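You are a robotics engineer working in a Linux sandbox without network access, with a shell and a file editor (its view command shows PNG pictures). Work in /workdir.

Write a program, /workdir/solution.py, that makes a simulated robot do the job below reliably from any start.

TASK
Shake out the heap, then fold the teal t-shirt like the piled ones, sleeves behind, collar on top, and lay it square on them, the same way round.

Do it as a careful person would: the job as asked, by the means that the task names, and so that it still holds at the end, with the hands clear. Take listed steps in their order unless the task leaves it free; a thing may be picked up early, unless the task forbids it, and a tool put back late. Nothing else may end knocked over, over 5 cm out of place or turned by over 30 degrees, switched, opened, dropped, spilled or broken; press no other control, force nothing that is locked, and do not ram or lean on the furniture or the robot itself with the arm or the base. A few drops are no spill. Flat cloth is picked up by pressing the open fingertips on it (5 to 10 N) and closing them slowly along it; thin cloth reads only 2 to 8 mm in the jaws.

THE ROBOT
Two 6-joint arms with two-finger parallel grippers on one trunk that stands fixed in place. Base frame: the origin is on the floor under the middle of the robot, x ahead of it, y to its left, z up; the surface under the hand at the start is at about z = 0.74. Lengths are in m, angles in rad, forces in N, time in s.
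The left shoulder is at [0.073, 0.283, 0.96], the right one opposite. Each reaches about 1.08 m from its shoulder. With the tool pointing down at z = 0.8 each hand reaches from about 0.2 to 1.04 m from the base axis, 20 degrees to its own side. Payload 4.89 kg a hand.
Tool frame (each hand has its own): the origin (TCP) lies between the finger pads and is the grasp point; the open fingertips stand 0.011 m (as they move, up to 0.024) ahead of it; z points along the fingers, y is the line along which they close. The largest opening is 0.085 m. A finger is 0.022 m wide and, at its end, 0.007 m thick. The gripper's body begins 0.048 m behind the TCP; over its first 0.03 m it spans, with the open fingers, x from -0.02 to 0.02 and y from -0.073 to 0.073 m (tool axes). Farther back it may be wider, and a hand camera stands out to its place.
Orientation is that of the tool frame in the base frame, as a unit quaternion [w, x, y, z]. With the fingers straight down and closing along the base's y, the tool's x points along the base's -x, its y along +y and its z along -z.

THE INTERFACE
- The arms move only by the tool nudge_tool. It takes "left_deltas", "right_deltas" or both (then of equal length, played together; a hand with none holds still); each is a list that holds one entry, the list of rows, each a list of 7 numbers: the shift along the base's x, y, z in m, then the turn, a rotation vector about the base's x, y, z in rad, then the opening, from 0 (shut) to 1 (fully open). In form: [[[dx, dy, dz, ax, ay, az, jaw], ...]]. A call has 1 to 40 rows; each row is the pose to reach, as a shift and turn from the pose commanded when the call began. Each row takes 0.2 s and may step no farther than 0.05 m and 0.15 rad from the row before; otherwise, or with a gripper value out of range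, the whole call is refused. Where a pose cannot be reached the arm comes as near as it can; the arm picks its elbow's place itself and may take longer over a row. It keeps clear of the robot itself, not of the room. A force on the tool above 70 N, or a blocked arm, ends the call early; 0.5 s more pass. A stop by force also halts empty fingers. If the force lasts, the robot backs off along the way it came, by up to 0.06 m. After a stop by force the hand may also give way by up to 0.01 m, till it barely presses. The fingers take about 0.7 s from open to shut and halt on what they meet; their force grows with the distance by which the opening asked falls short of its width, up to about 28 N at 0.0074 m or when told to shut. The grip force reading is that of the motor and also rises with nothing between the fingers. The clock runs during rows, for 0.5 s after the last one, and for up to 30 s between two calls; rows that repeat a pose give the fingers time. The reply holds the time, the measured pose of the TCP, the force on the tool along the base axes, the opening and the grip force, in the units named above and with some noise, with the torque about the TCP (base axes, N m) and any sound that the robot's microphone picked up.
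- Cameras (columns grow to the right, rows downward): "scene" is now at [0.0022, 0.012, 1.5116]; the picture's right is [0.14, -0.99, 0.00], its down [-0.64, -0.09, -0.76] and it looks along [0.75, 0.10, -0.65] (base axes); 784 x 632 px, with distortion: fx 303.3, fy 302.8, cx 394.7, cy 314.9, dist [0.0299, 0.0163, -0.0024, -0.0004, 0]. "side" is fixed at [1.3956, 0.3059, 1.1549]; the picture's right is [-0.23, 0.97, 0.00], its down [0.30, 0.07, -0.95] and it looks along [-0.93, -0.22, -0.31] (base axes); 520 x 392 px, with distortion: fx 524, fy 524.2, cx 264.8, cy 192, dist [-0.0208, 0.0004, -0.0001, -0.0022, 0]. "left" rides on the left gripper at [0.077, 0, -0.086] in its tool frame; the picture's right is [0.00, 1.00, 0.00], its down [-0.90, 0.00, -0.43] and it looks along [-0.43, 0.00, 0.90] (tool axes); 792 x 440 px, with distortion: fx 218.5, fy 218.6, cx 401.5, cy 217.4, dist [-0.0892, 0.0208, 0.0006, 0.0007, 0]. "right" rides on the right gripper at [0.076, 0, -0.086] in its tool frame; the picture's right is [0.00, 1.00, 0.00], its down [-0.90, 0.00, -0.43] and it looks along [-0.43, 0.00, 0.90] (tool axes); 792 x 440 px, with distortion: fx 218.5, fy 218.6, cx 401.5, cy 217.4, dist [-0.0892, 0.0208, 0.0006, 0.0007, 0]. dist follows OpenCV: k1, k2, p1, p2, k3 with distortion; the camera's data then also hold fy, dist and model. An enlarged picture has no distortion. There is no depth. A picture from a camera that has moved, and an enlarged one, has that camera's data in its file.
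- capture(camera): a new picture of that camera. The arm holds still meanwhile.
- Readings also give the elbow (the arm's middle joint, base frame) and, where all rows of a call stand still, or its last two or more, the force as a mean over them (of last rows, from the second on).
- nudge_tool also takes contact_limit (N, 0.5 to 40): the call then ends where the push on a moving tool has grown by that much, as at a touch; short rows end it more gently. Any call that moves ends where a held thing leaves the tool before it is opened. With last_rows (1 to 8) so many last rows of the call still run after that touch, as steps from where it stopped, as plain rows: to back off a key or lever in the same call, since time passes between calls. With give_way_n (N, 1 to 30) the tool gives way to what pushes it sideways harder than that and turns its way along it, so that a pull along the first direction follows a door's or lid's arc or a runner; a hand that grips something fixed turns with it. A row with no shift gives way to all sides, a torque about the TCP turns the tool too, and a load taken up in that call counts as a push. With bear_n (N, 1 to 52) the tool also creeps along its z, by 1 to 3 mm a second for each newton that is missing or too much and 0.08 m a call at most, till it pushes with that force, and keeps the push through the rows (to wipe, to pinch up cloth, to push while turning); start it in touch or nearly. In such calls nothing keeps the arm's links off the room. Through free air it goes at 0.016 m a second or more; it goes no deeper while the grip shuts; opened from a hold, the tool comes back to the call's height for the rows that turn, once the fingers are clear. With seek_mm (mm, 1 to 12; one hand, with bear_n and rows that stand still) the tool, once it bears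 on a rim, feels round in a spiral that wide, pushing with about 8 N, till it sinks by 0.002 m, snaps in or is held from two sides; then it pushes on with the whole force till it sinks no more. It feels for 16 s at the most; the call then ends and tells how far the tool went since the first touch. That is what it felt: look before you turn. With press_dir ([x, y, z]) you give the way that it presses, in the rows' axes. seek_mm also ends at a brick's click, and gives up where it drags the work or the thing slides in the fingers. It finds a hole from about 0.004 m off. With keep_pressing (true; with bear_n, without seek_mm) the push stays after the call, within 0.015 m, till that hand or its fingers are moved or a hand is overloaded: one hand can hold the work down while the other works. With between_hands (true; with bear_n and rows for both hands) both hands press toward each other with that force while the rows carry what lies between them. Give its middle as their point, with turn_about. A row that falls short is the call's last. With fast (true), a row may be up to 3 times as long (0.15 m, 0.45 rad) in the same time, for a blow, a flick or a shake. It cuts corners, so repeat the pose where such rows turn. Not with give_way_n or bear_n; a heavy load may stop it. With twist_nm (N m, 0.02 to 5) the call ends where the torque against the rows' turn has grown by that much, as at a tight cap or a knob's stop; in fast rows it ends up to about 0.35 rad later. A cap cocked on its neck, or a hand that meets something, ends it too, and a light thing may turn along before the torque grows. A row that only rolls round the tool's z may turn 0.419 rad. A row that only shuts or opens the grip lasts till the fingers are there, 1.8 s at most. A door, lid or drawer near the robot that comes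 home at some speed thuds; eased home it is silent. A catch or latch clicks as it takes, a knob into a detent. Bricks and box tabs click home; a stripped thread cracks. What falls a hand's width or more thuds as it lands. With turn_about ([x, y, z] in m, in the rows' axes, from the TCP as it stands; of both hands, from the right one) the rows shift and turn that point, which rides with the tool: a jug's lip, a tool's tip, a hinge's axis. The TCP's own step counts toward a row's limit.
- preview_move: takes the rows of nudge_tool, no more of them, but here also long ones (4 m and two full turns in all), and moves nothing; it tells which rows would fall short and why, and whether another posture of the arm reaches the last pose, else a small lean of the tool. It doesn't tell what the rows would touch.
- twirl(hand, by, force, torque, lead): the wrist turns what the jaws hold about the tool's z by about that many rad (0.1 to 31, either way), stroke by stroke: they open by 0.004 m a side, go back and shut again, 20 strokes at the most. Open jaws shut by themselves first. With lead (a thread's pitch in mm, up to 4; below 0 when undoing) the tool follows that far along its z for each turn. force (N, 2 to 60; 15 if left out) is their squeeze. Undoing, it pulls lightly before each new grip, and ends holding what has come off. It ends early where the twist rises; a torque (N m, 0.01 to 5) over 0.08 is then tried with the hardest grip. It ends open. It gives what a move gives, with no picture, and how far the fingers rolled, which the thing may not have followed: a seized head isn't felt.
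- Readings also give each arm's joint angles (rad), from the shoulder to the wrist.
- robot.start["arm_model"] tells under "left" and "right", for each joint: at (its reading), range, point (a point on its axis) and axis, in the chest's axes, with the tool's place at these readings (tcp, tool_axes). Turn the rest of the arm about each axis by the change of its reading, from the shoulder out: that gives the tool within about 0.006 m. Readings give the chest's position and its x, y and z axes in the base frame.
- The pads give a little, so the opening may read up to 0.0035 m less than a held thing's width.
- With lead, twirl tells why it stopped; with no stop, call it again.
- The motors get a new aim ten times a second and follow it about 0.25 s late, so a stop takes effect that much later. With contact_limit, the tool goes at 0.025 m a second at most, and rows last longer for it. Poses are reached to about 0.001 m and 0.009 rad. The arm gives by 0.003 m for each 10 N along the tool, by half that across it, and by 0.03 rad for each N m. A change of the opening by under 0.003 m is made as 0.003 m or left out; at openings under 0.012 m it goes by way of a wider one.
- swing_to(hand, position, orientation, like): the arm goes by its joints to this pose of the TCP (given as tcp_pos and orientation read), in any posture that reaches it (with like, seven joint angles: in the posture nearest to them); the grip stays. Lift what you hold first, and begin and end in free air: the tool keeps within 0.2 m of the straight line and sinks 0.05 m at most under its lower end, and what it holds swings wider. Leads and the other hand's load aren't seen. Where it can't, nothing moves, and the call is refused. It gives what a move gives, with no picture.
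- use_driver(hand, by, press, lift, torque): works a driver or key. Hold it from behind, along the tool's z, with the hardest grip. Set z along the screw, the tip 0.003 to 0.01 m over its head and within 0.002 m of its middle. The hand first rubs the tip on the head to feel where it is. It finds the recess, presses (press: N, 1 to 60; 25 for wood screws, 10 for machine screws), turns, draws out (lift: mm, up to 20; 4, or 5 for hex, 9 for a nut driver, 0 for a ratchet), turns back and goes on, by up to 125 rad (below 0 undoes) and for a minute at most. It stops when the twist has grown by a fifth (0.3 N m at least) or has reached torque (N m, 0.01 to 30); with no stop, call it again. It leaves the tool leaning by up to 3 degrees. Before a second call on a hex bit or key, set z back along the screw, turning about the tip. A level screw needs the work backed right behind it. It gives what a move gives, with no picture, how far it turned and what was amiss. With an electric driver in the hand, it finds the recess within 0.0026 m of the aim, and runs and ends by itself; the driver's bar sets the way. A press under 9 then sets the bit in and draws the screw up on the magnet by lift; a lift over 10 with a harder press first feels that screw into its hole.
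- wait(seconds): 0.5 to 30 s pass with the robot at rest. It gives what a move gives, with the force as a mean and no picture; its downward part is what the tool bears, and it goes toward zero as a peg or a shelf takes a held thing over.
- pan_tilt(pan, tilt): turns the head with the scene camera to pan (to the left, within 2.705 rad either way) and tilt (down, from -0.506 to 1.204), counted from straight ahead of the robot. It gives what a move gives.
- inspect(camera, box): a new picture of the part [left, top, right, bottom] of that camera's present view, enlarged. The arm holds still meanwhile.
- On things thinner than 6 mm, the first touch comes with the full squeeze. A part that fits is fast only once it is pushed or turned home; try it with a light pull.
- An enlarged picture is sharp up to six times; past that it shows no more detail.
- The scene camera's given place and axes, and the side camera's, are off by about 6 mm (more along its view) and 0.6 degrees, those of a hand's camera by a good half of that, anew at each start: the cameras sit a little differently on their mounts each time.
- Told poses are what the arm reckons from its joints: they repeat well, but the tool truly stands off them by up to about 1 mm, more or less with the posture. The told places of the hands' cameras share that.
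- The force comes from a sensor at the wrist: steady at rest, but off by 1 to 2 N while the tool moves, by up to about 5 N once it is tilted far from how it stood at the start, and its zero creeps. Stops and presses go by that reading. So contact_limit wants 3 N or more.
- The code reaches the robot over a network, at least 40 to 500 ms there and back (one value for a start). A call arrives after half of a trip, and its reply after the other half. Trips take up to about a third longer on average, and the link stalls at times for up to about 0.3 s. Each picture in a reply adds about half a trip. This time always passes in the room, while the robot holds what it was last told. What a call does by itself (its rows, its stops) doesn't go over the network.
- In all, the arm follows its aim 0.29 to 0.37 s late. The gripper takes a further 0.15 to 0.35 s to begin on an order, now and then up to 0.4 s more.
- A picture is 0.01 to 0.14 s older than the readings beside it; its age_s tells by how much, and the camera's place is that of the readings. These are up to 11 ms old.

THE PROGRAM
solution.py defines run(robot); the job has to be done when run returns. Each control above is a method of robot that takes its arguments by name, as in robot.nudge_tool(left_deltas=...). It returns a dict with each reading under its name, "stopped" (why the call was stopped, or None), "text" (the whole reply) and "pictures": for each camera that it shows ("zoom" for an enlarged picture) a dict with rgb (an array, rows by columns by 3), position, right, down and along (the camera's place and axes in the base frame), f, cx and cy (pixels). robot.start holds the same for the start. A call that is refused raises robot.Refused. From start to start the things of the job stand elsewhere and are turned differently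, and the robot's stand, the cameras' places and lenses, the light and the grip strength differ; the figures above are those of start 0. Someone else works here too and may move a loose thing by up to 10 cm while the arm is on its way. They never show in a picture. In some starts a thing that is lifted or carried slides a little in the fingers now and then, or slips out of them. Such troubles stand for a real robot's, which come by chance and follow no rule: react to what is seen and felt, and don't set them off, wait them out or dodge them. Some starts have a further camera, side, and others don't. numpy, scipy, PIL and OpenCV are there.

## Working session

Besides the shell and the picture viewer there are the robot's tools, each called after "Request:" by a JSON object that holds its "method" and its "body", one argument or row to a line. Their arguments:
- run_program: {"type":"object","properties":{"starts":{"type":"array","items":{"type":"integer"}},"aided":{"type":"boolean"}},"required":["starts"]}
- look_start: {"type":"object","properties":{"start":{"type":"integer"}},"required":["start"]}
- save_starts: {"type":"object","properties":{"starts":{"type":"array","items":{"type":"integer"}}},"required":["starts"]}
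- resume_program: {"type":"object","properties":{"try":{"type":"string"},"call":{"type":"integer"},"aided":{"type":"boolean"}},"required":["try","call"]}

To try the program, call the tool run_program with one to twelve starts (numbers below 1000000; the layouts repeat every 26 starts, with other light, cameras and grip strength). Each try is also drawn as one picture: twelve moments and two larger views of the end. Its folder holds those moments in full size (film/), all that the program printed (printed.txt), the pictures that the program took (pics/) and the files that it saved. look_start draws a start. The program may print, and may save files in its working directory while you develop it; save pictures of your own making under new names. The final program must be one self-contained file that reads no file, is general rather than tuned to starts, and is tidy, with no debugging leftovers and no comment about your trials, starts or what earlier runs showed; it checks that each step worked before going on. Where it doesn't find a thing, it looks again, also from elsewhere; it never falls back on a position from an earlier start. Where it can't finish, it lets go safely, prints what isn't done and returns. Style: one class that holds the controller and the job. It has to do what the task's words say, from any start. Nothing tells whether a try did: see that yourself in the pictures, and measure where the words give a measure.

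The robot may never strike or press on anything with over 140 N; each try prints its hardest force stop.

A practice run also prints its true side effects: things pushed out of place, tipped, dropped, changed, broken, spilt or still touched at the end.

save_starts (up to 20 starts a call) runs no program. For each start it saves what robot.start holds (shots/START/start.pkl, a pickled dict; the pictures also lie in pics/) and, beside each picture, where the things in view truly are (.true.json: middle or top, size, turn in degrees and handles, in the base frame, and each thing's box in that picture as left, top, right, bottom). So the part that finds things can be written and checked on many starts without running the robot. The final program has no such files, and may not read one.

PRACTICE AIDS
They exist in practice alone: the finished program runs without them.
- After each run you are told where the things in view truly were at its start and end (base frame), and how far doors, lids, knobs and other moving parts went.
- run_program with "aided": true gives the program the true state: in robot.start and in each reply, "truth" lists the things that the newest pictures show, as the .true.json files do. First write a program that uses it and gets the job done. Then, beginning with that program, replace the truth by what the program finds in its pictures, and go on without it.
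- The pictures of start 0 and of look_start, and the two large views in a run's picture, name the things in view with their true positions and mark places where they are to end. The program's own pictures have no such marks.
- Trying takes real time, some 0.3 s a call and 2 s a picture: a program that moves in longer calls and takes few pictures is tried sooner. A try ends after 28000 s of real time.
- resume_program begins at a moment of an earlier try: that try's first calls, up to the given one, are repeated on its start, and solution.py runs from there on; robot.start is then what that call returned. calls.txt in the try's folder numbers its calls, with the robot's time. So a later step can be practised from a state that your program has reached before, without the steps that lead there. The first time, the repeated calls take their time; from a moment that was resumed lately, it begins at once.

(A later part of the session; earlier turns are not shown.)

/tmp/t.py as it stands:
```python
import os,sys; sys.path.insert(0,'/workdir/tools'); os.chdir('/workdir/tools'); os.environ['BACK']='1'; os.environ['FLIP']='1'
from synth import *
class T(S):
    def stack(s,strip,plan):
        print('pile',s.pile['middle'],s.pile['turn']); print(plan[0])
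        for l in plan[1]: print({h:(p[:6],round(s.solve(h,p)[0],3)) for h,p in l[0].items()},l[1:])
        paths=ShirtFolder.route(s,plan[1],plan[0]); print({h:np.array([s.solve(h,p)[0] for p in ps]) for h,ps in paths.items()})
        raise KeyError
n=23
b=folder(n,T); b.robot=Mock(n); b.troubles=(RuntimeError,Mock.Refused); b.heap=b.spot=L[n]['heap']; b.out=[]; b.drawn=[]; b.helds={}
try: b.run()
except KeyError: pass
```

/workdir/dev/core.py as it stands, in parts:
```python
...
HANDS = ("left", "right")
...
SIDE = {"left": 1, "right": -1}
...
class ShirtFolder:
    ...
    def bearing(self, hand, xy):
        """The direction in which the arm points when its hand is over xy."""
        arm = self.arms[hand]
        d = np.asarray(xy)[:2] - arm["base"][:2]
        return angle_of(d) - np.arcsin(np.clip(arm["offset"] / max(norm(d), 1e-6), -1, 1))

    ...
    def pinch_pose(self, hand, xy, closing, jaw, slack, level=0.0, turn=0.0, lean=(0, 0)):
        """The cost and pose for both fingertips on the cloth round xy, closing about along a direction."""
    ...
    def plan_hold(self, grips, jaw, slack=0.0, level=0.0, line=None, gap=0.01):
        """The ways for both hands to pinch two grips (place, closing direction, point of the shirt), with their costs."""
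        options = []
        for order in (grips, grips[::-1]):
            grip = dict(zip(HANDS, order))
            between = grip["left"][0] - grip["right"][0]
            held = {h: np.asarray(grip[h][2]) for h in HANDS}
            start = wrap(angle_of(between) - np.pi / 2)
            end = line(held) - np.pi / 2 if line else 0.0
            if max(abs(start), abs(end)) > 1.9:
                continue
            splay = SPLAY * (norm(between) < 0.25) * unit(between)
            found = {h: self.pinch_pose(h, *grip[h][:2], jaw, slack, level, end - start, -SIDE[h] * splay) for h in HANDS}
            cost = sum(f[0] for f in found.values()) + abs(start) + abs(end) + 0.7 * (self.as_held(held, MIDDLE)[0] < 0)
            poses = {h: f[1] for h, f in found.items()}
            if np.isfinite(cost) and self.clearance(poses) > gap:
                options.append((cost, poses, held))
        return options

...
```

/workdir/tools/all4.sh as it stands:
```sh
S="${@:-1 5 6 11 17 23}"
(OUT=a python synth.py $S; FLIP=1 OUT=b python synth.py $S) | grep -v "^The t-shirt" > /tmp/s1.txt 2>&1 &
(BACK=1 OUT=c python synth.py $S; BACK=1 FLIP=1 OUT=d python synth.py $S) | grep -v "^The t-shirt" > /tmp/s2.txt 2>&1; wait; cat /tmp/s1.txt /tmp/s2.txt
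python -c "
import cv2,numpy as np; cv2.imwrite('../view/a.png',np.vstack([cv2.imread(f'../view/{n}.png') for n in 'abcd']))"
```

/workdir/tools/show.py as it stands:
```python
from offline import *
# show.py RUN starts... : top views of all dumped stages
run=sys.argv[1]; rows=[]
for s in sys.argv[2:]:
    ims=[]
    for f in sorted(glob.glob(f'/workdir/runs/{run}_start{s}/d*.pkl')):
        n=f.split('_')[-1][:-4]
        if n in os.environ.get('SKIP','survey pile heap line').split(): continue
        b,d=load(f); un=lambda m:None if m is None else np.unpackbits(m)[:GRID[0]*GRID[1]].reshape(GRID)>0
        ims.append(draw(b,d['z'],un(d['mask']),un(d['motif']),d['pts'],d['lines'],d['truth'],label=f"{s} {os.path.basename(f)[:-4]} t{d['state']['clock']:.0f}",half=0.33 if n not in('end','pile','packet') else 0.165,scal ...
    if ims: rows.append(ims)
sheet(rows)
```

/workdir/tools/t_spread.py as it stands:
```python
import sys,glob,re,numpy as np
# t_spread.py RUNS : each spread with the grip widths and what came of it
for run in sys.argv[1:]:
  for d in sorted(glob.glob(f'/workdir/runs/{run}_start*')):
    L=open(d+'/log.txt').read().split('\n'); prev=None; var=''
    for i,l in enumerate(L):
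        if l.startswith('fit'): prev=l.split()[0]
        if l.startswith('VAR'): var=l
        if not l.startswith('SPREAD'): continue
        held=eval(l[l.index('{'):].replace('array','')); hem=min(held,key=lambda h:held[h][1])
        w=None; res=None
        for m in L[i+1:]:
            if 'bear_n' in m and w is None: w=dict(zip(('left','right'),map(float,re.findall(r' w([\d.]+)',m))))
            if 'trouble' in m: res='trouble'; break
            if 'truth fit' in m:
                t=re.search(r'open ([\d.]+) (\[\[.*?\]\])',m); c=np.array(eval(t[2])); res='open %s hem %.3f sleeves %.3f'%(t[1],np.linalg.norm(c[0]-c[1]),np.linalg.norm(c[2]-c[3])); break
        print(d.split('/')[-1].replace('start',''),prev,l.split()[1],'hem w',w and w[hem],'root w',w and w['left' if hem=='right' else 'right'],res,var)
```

```bash
cd /workdir/dev; python3 - <<'E'
s=open('core.py').read()
def rep(a,b,n=1):
    global s
    assert s.count(a)==n,(a,s.count(a))
    s=s.replace(a,b)
rep('''            found = {h: self.pinch_pose(h, *grip[h][:2], jaw, slack, level, end - start, -SIDE[h] * splay) for h in HANDS}
''','''            swivel = {h: self.bearing(h, self.pile["middle"]) - self.bearing(h, grip[h][0]) if line else 0.0 for h in HANDS}
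            found = {h: self.pinch_pose(h, *grip[h][:2], jaw, slack, level, end - start - swivel[h], -SIDE[h] * splay) for h in HANDS}
''')
open('core.py','w').write(s)
E
python3 /tmp/t.py | tail -22 | cut -c1-200; cd ../tools; EXP=1 bash all4.sh 1 5 6 9 11 17 23 3
```

```text
{'left': (array([ 0.614, -0.351,  1.101, -0.36 ,  0.444, -0.286]), 0.007), 'right': (array([ 0.734, -0.396,  1.101,  2.686, -0.328,  0.123]), 0.045)} (0.25,)
{'left': (array([ 0.596, -0.297,  1.1  , -0.633,  0.282, -0.207]), 0.019), 'right': (array([ 0.699, -0.373,  1.1  ,  2.509, -0.282,  0.207]), 0.086)} (0.15,)
{'left': (array([ 0.582, -0.247,  1.099, -0.906,  0.216, -0.275]), 0.068), 'right': (array([ 0.661, -0.348,  1.099,  2.236, -0.216,  0.275]), 0.135)} (0.15,)
{'left': (array([ 0.571, -0.201,  1.098, -1.179,  0.134, -0.323]), 0.103), 'right': (array([ 0.62 , -0.319,  1.098,  1.963, -0.134,  0.323]), 0.19)} (0.15,)
{'left': (array([ 0.562, -0.158,  1.097, -1.452,  0.042, -0.348]), 0.125), 'right': (array([ 0.577, -0.286,  1.097,  1.69 , -0.042,  0.348]), 0.248)} (0.15,)
{'left': (array([ 0.554, -0.121,  1.096, -1.725, -0.054, -0.346]), 0.135), 'right': (array([ 0.534, -0.248,  1.096,  1.417,  0.054,  0.346]), 0.23)} (0.15,)
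{'left': (array([ 0.544, -0.088,  1.095, -1.997, -0.145, -0.319]), 0.138), 'right': (array([ 0.491, -0.205,  1.095,  1.144,  0.145,  0.319]), 0.18)} (0.15,)
{'left': (array([ 0.533, -0.06 ,  1.094, -2.27 , -0.225, -0.268]), 0.136), 'right': (array([ 0.45 , -0.158,  1.094,  0.871,  0.225,  0.268]), 0.151)} (0.15,)
{'left': (array([ 0.519, -0.035,  1.093, -2.543, -0.289, -0.197]), 0.134), 'right': (array([ 0.413, -0.107,  1.093,  0.598,  0.289,  0.197]), 0.151)} (0.15,)
{'left': (array([ 0.501, -0.013,  1.092, -2.816, -0.332, -0.112]), 0.135), 'right': (array([ 0.379, -0.054,  1.092,  0.325,  0.332,  0.112]), 0.18)} (0.15,)
{'left': (array([ 0.478,  0.008,  1.091, -3.089, -0.35 , -0.018]), 0.143), 'right': (array([0.35 , 0.001, 1.091, 0.052, 0.35 , 0.018]), 0.229)} (0.15,)
{'left': (array([ 0.482,  0.008,  1.091, -3.089, -0.35 , -0.018]), 0.14), 'right': (array([0.346, 0.001, 1.091, 0.052, 0.35 , 0.018]), 0.227)} (0.2, 12)
{'left': (array([ 0.497, -0.281,  1.081, -3.089, -0.244, -0.188]), 0.009), 'right': (array([ 0.361, -0.288,  1.081,  0.052,  0.35 ,  0.018]), 0.0)} (0.74,)
{'left': (array([ 0.497, -0.281,  0.971, -3.089, -0.323, -0.061]), 0.012), 'right': (array([ 0.361, -0.288,  0.971,  0.052,  0.35 ,  0.018]), 0.0)} (0.74,)
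{'left': (array([ 0.493, -0.209,  0.891, -3.089, -0.35 , -0.018]), 0.078), 'right': (array([ 0.357, -0.217,  0.891,  0.052,  0.35 ,  0.018]), 0.046)} (0.5,)
{'left': (array([ 0.49 , -0.142,  0.841, -3.089, -0.35 , -0.018]), 0.142), 'right': (array([ 0.354, -0.149,  0.841,  0.052,  0.35 ,  0.018]), 0.098)} (0.18,)
{'left': (array([ 0.488, -0.102,  0.815, -3.089, -0.35 , -0.018]), 0.177), 'right': (array([ 0.352, -0.109,  0.815,  0.052,  0.35 ,  0.018]), 0.131)} (0.12,)
{'left': array([0.034, 0.036, 0.035, 0.032, 0.026, 0.018, 0.007, 0.012, 0.016, 0.019, 0.036, 0.052, 0.068, 0.08 , 0.091, 0.103, 0.11 , 0.118, 0.125, 0.129, 0.132, 0.135, 0.136, 0.137, 0.138, 0.137, 0.
       0.136, 0.135, 0.134, 0.134, 0.134, 0.134, 0.135, 0.138, 0.14 , 0.143, 0.142, 0.142, 0.142, 0.142, 0.142, 0.141, 0.141, 0.141, 0.141, 0.141, 0.14 , 0.14 , 0.081, 0.009, 0.012, 0.046, 0.078,
       0.1  , 0.121, 0.142, 0.16 , 0.177]), 'right': array([0.016, 0.029, 0.043, 0.057, 0.07 , 0.069, 0.045, 0.058, 0.072, 0.086, 0.102, 0.119, 0.135, 0.154, 0.172, 0.19 , 0.21 , 0.229, 0.248, 0.266, 
       0.151, 0.149, 0.149, 0.151, 0.159, 0.169, 0.18 , 0.195, 0.212, 0.229, 0.229, 0.229, 0.229, 0.228, 0.228, 0.228, 0.228, 0.228, 0.228, 0.227, 0.227, 0.227, 0.102, 0.   , 0.   , 0.021, 0.046,
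       0.062, 0.08 , 0.098, 0.114, 0.131])}
1 109 cpu3 diag spread side lay 0.125 gap 0.014 on on
5 111 cpu3 diag spread side lay 0.128 gap 0.035 on on
6 110 cpu3 diag spread side lay 0.128 gap 0.017 on on
9 111 cpu6 diag spread side lay 0.127 gap 0.019 on on
11 110 cpu3 diag spread side lay 0.127 gap 0.014 on on
17 109 cpu3 diag spread side lay 0.127 gap 0.014 on on
23 140 cpu5 diag CORNERls diag spread side lay 0.128 gap 0.021 on on
3 112 cpu3 diag spread side lay 0.128 gap 0.042 on on
(396, 1890, 3)
1 112 cpu3 diag spread side lay 0.124 gap 0.008 <<pinch reach 0.002 clear 0.007 L740>> <<pinch reach 0.010 clear 0.007 L747>> <<put_down reach 0.005 clear 0.007 L779>> on on
5 137 cpu4 diag CORNERrs diag spread side lay 0.128 gap 0.035 on on
6 112 cpu3 diag spread side lay 0.124 gap 0.039 on on
9 111 cpu6 diag spread side lay 0.127 gap 0.019 on on
11 114 cpu2 diag spread side lay 0.122 gap 0.030 <<pinch reach 0.006 clear 0.004 L740>> <<pinch reach 0.013 clear 0.002 L747>> on on
17 111 cpu2 diag spread side lay 0.123 gap 0.038 on on
23 113 cpu3 diag spread side lay 0.128 gap 0.021 on on
3 112 cpu2 diag spread side lay 0.128 gap 0.041 on on
(396, 1890, 3)
1 107 cpu2 diag spreadA sideA lay 0.128 gap 0.023 on on
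5 111 cpu4 diag spreadA side lay 0.128 gap 0.035 on on
6 110 cpu3 diag spreadA side lay 0.128 gap 0.017 on on
9 111 cpu6 diag spreadA side lay 0.127 gap 0.019 on on
11 136 cpu4 diag CORNERrs diag spread side lay 0.127 gap 0.014 on on
17 134 cpu4 diag CORNERrs diag spread side lay 0.127 gap 0.014 on on
23 140 cpu7 diag CORNERls diag spreadA side lay 0.128 gap 0.021 on on
3 112 cpu3 diag spreadA side lay 0.128 gap 0.042 on on
(396, 1890, 3)
1 112 cpu4 diag spreadA side lay 0.124 gap 0.008 <<pinch reach 0.001 clear 0.007 L740>> <<pinch reach 0.010 clear 0.007 L747>> <<put_down reach 0.005 clear 0.007 L779>> on on
5 137 cpu6 diag CORNERrs diag spreadA side lay 0.128 gap 0.035 on on
6 113 cpu3 diag spreadA side lay 0.124 gap 0.039 on on
9 111 cpu7 diag spreadA side lay 0.127 gap 0.019 on on
11 140 cpu4 diag CORNERls diag spread side lay 0.122 gap 0.030 <<pinch reach 0.006 clear 0.004 L740>> <<pinch reach 0.013 clear 0.002 L747>> on on
17 137 cpu4 diag CORNERls diag spread side lay 0.123 gap 0.038 on on
23 113 cpu4 diag spreadA side lay 0.128 gap 0.021 on on
3 112 cpu3 diag spreadA side lay 0.128 gap 0.041 on on
(396, 1890, 3)
```

Request:
{"method": "run_program", "body": {
  "starts": [4161,9365,266,529,78011,797,1323,2600,210,15614,305,411],
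  "aided": true
}}

```text
start 4161: the program ran to its end; ended at 334 s after 158 calls; force stops 0; side effects: none; picture: runs/013_start4161/film.png
truly, at the start (base frame, m): teal t-shirt middle [0.8, 0.008, 0.775], its own corners (two of the hem, then the upper outer ends) [[0.736, 0.056, 0.742], [0.813, 0.03, 0.741], [0.762, -0.084, 0.741], [0.789, 0.102, 0.743]], the middle of its top edge [0.851, -0.085, 0.742], 18% lying open; folded teal t-shirt middle [0.499, -0.09, 0.771], turned -135.0 degrees; folded teal t-shirt middle [0.507, -0.095, 0.75], turned -138.0 degrees
truly, at the end (base frame, m): teal t-shirt middle [0.762, 0.185, 0.747], its own corners (two of the hem, then the upper outer ends) [[0.611, -0.025, 0.745], [0.87, -0.064, 0.742], [0.924, 0.308, 0.741], [0.544, 0.302, 0.696]], the middle of its top edge [0.798, 0.32, 0.742], 79% lying open
Not done: the t-shirt does not lie folded on the pile (the time is up).

start 9365: the program ran to its end; ended at 334 s after 161 calls; force stops 0; side effects: none; picture: runs/013_start9365/film.png
truly, at the start (base frame, m): teal t-shirt middle [0.584, 0.431, 0.775], its own corners (two of the hem, then the upper outer ends) [[0.504, 0.435, 0.742], [0.582, 0.457, 0.741], [0.604, 0.334, 0.741], [0.522, 0.503, 0.743]], the middle of its top edge [0.678, 0.382, 0.742], 18% lying open; folded teal t-shirt middle [0.411, 0.134, 0.771], turned -94.0 degrees; folded teal t-shirt middle [0.42, 0.133, 0.75], turned -96.0 degrees
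truly, at the end (base frame, m): teal t-shirt middle [0.827, 0.268, 0.752], its own corners (two of the hem, then the upper outer ends) [[0.687, 0.136, 0.742], [0.924, 0.014, 0.745], [0.825, 0.138, 0.765], [0.836, 0.5, 0.759]], the middle of its top edge [0.861, 0.377, 0.741], 44% lying open
Not done: the t-shirt does not lie folded on the pile (the time is up).

start 266: the program ran to its end; ended at 369 s after 173 calls; force stops 0; side effects: none; picture: runs/013_start266/film.png
truly, at the start (base frame, m): teal t-shirt middle [0.858, 0.183, 0.775], its own corners (two of the hem, then the upper outer ends) [[0.806, 0.244, 0.742], [0.876, 0.201, 0.741], [0.8, 0.102, 0.741], [0.869, 0.277, 0.743]], the middle of its top edge [0.886, 0.08, 0.742], 18% lying open; folded teal t-shirt middle [0.53, 0.075, 0.771], turned -132.0 degrees; folded teal t-shirt middle [0.541, 0.073, 0.75], turned -135.0 degrees
truly, at the end (base frame, m): teal t-shirt middle [0.938, -0.017, 0.748], its own corners (two of the hem, then the upper outer ends) [[1.02, -0.257, 0.758], [0.892, -0.128, 0.749], [1.057, 0.244, 0.748], [0.723, -0.127, 0.744]], the middle of its top edge [0.831, 0.136, 0.742], 63% lying open
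Not done: the t-shirt does not lie folded on the pile (the time is up).

start 529: the program ran to its end; ended at 346 s after 140 calls; force stops 0; side effects: none; picture: runs/013_start529/film.png
truly, at the start (base frame, m): teal t-shirt middle [0.876, -0.23, 0.775], its own corners (two of the hem, then the upper outer ends) [[0.802, -0.201, 0.742], [0.883, -0.206, 0.741], [0.862, -0.329, 0.741], [0.842, -0.142, 0.743]], the middle of its top edge [0.948, -0.308, 0.742], 18% lying open; folded teal t-shirt middle [0.693, -0.492, 0.771], turned -102.0 degrees; folded teal t-shirt middle [0.702, -0.495, 0.75], turned -105.0 degrees
truly, at the end (base frame, m): teal t-shirt middle [0.842, 0.01, 0.747], its own corners (two of the hem, then the upper outer ends) [[0.931, 0.275, 0.752], [0.736, 0.071, 0.746], [0.945, -0.265, 0.747], [0.64, 0.138, 0.744]], the middle of its top edge [0.732, -0.129, 0.744], 60% lying open; folded teal t-shirt middle [0.692, -0.492, 0.771], turned -102.0 degrees; folded teal t-shirt middle [0.702, -0.495, 0.75], turned -105.0 degrees
Not done: the t-shirt does not lie folded on the pile (the time is up).

start 78011: the program ran to its end; ended at 317 s after 193 calls; force stops 0; side effects: class tee on the floor; picture: runs/013_start78011/film.png
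truly, at the start (base frame, m): teal t-shirt middle [0.862, 0.183, 0.775], its own corners (two of the hem, then the upper outer ends) [[0.809, 0.243, 0.742], [0.879, 0.202, 0.741], [0.806, 0.1, 0.741], [0.87, 0.278, 0.743]], the middle of its top edge [0.893, 0.081, 0.742], 18% lying open; folded teal t-shirt middle [0.56, 0.055, 0.771], turned -131.0 degrees; folded teal t-shirt middle [0.573, 0.052, 0.75], turned -133.0 degrees
truly, at the end (base frame, m): teal t-shirt middle [0.642, -0.391, 0.019], its own corners (two of the hem, then the upper outer ends) [[0.597, -0.333, 0.037], [0.515, -0.315, 0.023], [0.617, -0.422, 0.032], [0.598, -0.509, 0.027]], the middle of its top edge [0.764, -0.464, 0.029], 29% lying open
Not done: the t-shirt does not lie folded on the pile (the cloth could not be pinched).

start 797: the program ran to its end; ended at 359 s after 177 calls; force stops 0; side effects: none; picture: runs/013_start797/film.png
truly, at the start (base frame, m): teal t-shirt middle [0.851, 0.168, 0.775], its own corners (two of the hem, then the upper outer ends) [[0.789, 0.22, 0.742], [0.865, 0.189, 0.741], [0.806, 0.078, 0.741], [0.846, 0.263, 0.743]], the middle of its top edge [0.895, 0.071, 0.742], 18% lying open; folded teal t-shirt middle [0.567, 0.131, 0.771], turned -137.0 degrees; folded teal t-shirt middle [0.575, 0.126, 0.75], turned -139.0 degrees
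truly, at the end (base frame, m): teal t-shirt middle [0.948, -0.006, 0.749], its own corners (two of the hem, then the upper outer ends) [[0.849, -0.078, 0.749], [1.051, -0.237, 0.76], [0.738, -0.124, 0.742], [1.053, 0.267, 0.755]], the middle of its top edge [0.838, 0.133, 0.747], 62% lying open; folded teal t-shirt middle [0.567, 0.131, 0.771], turned -137.0 degrees; folded teal t-shirt middle [0.575, 0.126, 0.75], turned -139.0 degrees
Not done: the t-shirt does not lie folded on the pile (the time is up).

start 1323: the program ran to its end; ended at 344 s after 146 calls; force stops 0; side effects: none; picture: runs/013_start1323/film.png
truly, at the start (base frame, m): teal t-shirt middle [0.72, -0.407, 0.775], its own corners (two of the hem, then the upper outer ends) [[0.753, -0.334, 0.742], [0.744, -0.416, 0.741], [0.621, -0.389, 0.741], [0.81, -0.377, 0.743]], the middle of its top edge [0.638, -0.476, 0.742], 18% lying open; folded teal t-shirt middle [0.425, -0.207, 0.771], turned -177.0 degrees; folded teal t-shirt middle [0.431, -0.217, 0.75], turned -180.0 degrees
truly, at the end (base frame, m): teal t-shirt middle [0.791, -0.28, 0.747], its own corners (two of the hem, then the upper outer ends) [[0.911, -0.079, 0.766], [0.745, -0.227, 0.742], [0.828, -0.569, 0.756], [0.6, -0.114, 0.746]], the middle of its top edge [0.641, -0.394, 0.742], 66% lying open; folded teal t-shirt middle [0.425, -0.207, 0.771], turned -177.0 degrees; folded teal t-shirt middle [0.431, -0.217, 0.75], turned -180.0 degrees
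Not done: the t-shirt does not lie folded on the pile (the time is up).

start 2600: the program ran to its end; ended at 332 s after 157 calls; force stops 0; side effects: none; picture: runs/013_start2600/film.png
truly, at the start (base frame, m): teal t-shirt middle [0.842, 0.139, 0.775], its own corners (two of the hem, then the upper outer ends) [[0.767, 0.169, 0.742], [0.849, 0.164, 0.741], [0.829, 0.04, 0.741], [0.807, 0.227, 0.743]], the middle of its top edge [0.915, 0.062, 0.742], 18% lying open; folded teal t-shirt middle [0.67, -0.169, 0.771], turned -85.0 degrees; folded teal t-shirt middle [0.683, -0.161, 0.75], turned -88.0 degrees
truly, at the end (base frame, m): teal t-shirt middle [0.584, 0.323, 0.771], its own corners (two of the hem, then the upper outer ends) [[0.468, 0.38, 0.742], [0.536, 0.347, 0.823], [0.611, 0.288, 0.744], [0.603, 0.393, 0.741]], the middle of its top edge [0.6, 0.193, 0.743], 17% lying open; folded teal t-shirt middle [0.668, -0.17, 0.771], turned -85.0 degrees; folded teal t-shirt middle [0.681, -0.161, 0.75], turned -88.0 degrees
Not done: the t-shirt does not lie folded on the pile (stopped in row 17 (right hand): the held thing left the tool; the commanded pose is now the measured one).

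start 210: the program ran to its end; ended at 325 s after 142 calls; force stops 0; side effects: none; picture: runs/013_start210/film.png
truly, at the start (base frame, m): teal t-shirt middle [0.704, 0.087, 0.775], its own corners (two of the hem, then the upper outer ends) [[0.626, 0.106, 0.742], [0.708, 0.112, 0.741], [0.703, -0.013, 0.741], [0.658, 0.17, 0.743]], the middle of its top edge [0.786, 0.019, 0.742], 18% lying open; folded teal t-shirt middle [0.472, -0.213, 0.771], turned -97.0 degrees; folded teal t-shirt middle [0.482, -0.216, 0.75], turned -100.0 degrees
truly, at the end (base frame, m): teal t-shirt middle [0.717, 0.121, 0.746], its own corners (two of the hem, then the upper outer ends) [[0.815, 0.415, 0.756], [0.605, 0.158, 0.758], [0.808, -0.114, 0.763], [0.52, 0.247, 0.748]], the middle of its top edge [0.605, -0.023, 0.742], 64% lying open; folded teal t-shirt middle [0.472, -0.213, 0.771], turned -97.0 degrees; folded teal t-shirt middle [0.482, -0.216, 0.75], turned -100.0 degrees
Not done: the t-shirt does not lie folded on the pile (the time is up).

start 15614: the program ran to its end; ended at 380 s after 165 calls; force stops 0; side effects: none; picture: runs/013_start15614/film.png
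truly, at the start (base frame, m): teal t-shirt middle [0.77, 0.038, 0.775], its own corners (two of the hem, then the upper outer ends) [[0.69, 0.027, 0.742], [0.764, 0.062, 0.741], [0.807, -0.055, 0.741], [0.696, 0.097, 0.743]], the middle of its top edge [0.871, 0.006, 0.742], 18% lying open; folded teal t-shirt middle [0.58, -0.268, 0.771], turned -89.0 degrees; folded teal t-shirt middle [0.589, -0.264, 0.75], turned -92.0 degrees
truly, at the end (base frame, m): teal t-shirt middle [0.773, 0.073, 0.752], its own corners (two of the hem, then the upper outer ends) [[0.799, 0.311, 0.742], [0.712, 0.236, 0.744], [0.601, -0.033, 0.745], [0.847, 0.088, 0.753]], the middle of its top edge [0.838, -0.116, 0.756], 53% lying open; folded teal t-shirt middle [0.58, -0.268, 0.771], turned -89.0 degrees; folded teal t-shirt middle [0.589, -0.264, 0.75], turned -92.0 degrees
Not done: the t-shirt does not lie folded on the pile (the time is up).

start 305: the program ran to its end; ended at 322 s after 136 calls; force stops 0; side effects: none; picture: runs/013_start305/film.png
truly, at the start (base frame, m): teal t-shirt middle [0.775, 0.026, 0.775], its own corners (two of the hem, then the upper outer ends) [[0.696, 0.019, 0.742], [0.771, 0.051, 0.741], [0.808, -0.068, 0.741], [0.704, 0.089, 0.743]], the middle of its top edge [0.875, -0.01, 0.742], 18% lying open; folded teal t-shirt middle [0.568, -0.271, 0.771], turned -89.0 degrees; folded teal t-shirt middle [0.576, -0.267, 0.75], turned -92.0 degrees
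truly, at the end (base frame, m): teal t-shirt middle [0.674, 0.19, 0.747], its own corners (two of the hem, then the upper outer ends) [[0.55, -0.039, 0.742], [0.599, -0.046, 0.742], [0.634, 0.331, 0.743], [0.774, 0.296, 0.753]], the middle of its top edge [0.764, 0.389, 0.742], 50% lying open; folded teal t-shirt middle [0.568, -0.271, 0.771], turned -89.0 degrees; folded teal t-shirt middle [0.576, -0.267, 0.75], turned -92.0 degrees
Not done: the t-shirt does not lie folded on the pile (the time is up).

start 411: the program ran to its end; ended at 283 s after 131 calls; force stops 0; side effects: none; picture: runs/013_start411/film.png
truly, at the start (base frame, m): teal t-shirt middle [0.737, 0.041, 0.775], its own corners (two of the hem, then the upper outer ends) [[0.663, 0.072, 0.742], [0.745, 0.065, 0.741], [0.722, -0.058, 0.741], [0.704, 0.13, 0.743]], the middle of its top edge [0.808, -0.038, 0.742], 18% lying open; folded teal t-shirt middle [0.567, -0.266, 0.771], turned -82.0 degrees; folded teal t-shirt middle [0.579, -0.255, 0.75], turned -85.0 degrees
truly, at the end (base frame, m): teal t-shirt middle [0.559, -0.263, 0.793], its own corners (two of the hem, then the upper outer ends) [[0.661, -0.188, 0.792], [0.667, -0.293, 0.799], [0.611, -0.23, 0.786], [0.616, -0.271, 0.796]], the middle of its top edge [0.676, -0.265, 0.792], 29% lying open; folded teal t-shirt middle [0.567, -0.266, 0.771], turned -82.0 degrees; folded teal t-shirt middle [0.579, -0.255, 0.75], turned -85.0 degrees
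The t-shirt is shaken out, folded and lies on the pile.
```

```bash
cd /workdir/tools; cp ../dev/core.py ../dev/core_013.py; python3 story.py 013; python3 t_spread.py 013
```

```text
210 L2 H [51]D.47 (.66) SP (.82) SIDE <[185, 187] o0> [110]STACK sqF sqF P [189]D.503 !!row 4 (right hand): left the tool!! C [209]D.499 (.62b) SPA (.62) SPA (.65) E [308]D.486 t324

266 L6 H [50]D.451 (.66) SP (.86) SP (.72) SPA (.85) SIDE <[182, 181] o17> SIDE <[198, 211] o-18> (.55) E [191]D.46 !!row 25 (left hand): left the tool!! (.41b) E (.32b) E [352]D.461 t369

305 L19 H [54]D.453 (.72b) C [94]D.452 (.68b) E [153]D.512 (.66) SP (.68) SP (.70) SP (.71) C [238]D.511 (.69) SP !!row 29 (left hand): left the tool!! (.77) SPA (.92) SIDE t322

411 L21 H [50]D.5 (.70) SP (.91) SIDEA <[175, 177] o-10> SIDEA <[174, 187] o-2> (.48) E [167]D.467 (.68) SP (.89) SIDEA <[186, 186] o-11> [225]STACK sqF sqT ==True t281

529 L9 H [59]D.476 (.63) SP (.90) SIDE <[185, 182] o-10> [129]STACK sqT sqT ==True P [252]D.478 (.45b) E [325]D.487 t345

797 L17 H [43]D.493 !!the left hand holds no cloth!! (.33) E [95]D.452 (.68b) E [156]D.456 (.42b) E [202]D.46 (.59) SP (.66) E [263]D.472 (.57b) C [295]D.48 (.54b) E [343]D.486 t359

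1323 L23 H [48]D.491 (.66b) SPA (.61) C [109]D.512 (.66b) SPA (.84) SIDE <[194, 160] o0> (.47) E [209]D.494 (.36b) E [280]D.478 (.60) E [327]D.491 t344

2600 L0 H [54]D.491 (.67) SP (.85) SIDE <[193, 180] o0> [107]STACK sqF sqF P ==False (.36b) E [276]D.496 (.48b) E !!row 17 (right hand): left the tool!! t332

4161 L1 H [44]D.49 (.40b) E !!row 3 (left hand): left the tool!! (.40b) E [116]D.452 (.55) E [161]D.465 (.45b) E !!row 4 (left hand): left the tool!! (.36) E [279]D.481 (.63) SP (.80) SPA t334

9365 L5 H [66]D.496 (.38b) E [109]D.46 (.70b) E [152]D.464 (.61b) SPA (.69) SPA (.75) SPA (.79) !!row 1 (left hand): the arm was blocked (arm near the other arm)!! (.79) E [288]D.463 (.57b) C [317]D.478 t334

15614 L14 H [55]D.453 (.75b) C [90]D.474 (.74b) E [156]D.491 (.53b) E [206]D.455 (.59) E !!the left hand holds no cloth!! (.24b) E [300]D.452 (.38b) miss E [361]D.454 t379

78011 L11 H [51]D.483 !!the left hand holds no cloth!! (.32b) E [111]D.478 (.62b) E !!row 13 (left hand): left the tool!! miss miss miss !!the cloth could not be pinched!! miss miss miss !!the cloth could not be pinched!! miss miss miss !!the cloth could not be pinched!! miss miss miss !!the cloth could not be pinched!! t317

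013_1323 fit-dg -spA hem w 0.0061 root w 0.0019 open 0.6 hem 0.108 sleeves 0.355 VAR 0.06
013_1323 fit-dg -spA hem w 0.0027 root w 0.0019 open 0.81 hem 0.214 sleeves 0.287 VAR 0.035
013_210 fit-dg -sp hem w 0.0064 root w 0.002 open 0.81 hem 0.286 sleeves 0.362 VAR 0.035
013_210 fit-dg -spA hem w 0.0029 root w 0.002 open 0.62 hem 0.207 sleeves 0.334 VAR 0.06
013_210 fit-spA -spA hem w 0.002 root w 0.0035 open 0.66 hem 0.152 sleeves 0.353 VAR 0.035
013_2600 fit-dg -sp hem w 0.0041 root w 0.0027 open 0.85 hem 0.255 sleeves 0.380 VAR 0.035
013_266 fit-dg -sp hem w 0.0023 root w 0.0023 open 0.84 hem 0.268 sleeves 0.395 VAR 0.035
013_266 fit-sp -sp hem w 0.0029 root w 0.004 open 0.72 hem 0.252 sleeves 0.339 VAR 0.06
013_266 fit-sp -spA hem w 0.0029 root w 0.0023 open 0.83 hem 0.271 sleeves 0.385 VAR 0.035
013_305 fit-dg -sp hem w 0.0025 root w 0.0022 open 0.68 hem 0.242 sleeves 0.403 VAR 0.06
013_305 fit-sp -sp hem w 0.0036 root w 0.0032 open 0.69 hem 0.208 sleeves 0.359 VAR 0.035
013_305 fit-sp -sp hem w 0.0036 root w 0.0036 open 0.7 hem 0.240 sleeves 0.336 VAR 0.06
013_305 fit-dg -sp hem w 0.0068 root w 0.0014 trouble VAR 0.035
013_305 fit-sp -spA hem w 0.0043 root w 0.0036 open 0.9 hem 0.296 sleeves 0.353 VAR 0.06
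013_411 fit-dg -sp hem w 0.004 root w 0.0019 open 0.91 hem 0.304 sleeves 0.439 VAR 0.06
013_411 fit-dg -sp hem w 0.0031 root w 0.0019 open 0.87 hem 0.299 sleeves 0.378 VAR 0.035
013_4161 fit-dg -sp hem w 0.0036 root w 0.0024 open 0.8 hem 0.261 sleeves 0.440 VAR 0.06
013_4161 fit-sp -spA hem w 0.0032 root w 0.004 None VAR 0.035
013_529 fit-dg -sp hem w 0.0024 root w 0.0024 open 0.87 hem 0.290 sleeves 0.382 VAR 0.06
013_797 fit-dg -sp hem w 0.0036 root w 0.0023 open 0.67 hem 0.160 sleeves 0.442 VAR 0.06
013_9365 fit-dg -spA hem w 0.004 root w 0.0029 open 0.66 hem 0.180 sleeves 0.210 VAR 0.06
013_9365 fit-spA -spA hem w 0.0065 root w 0.0029 open 0.71 hem 0.193 sleeves 0.261 VAR 0.035
013_9365 fit-spA -spA hem w 0.0047 root w 0.004 open 0.75 hem 0.168 sleeves 0.338 VAR 0.06
```

```bash
cd /workdir/tools; SKIP="survey pile heap end" python3 show.py 013 4161 15614 797
```

```text
(2088, 1856, 3)
```

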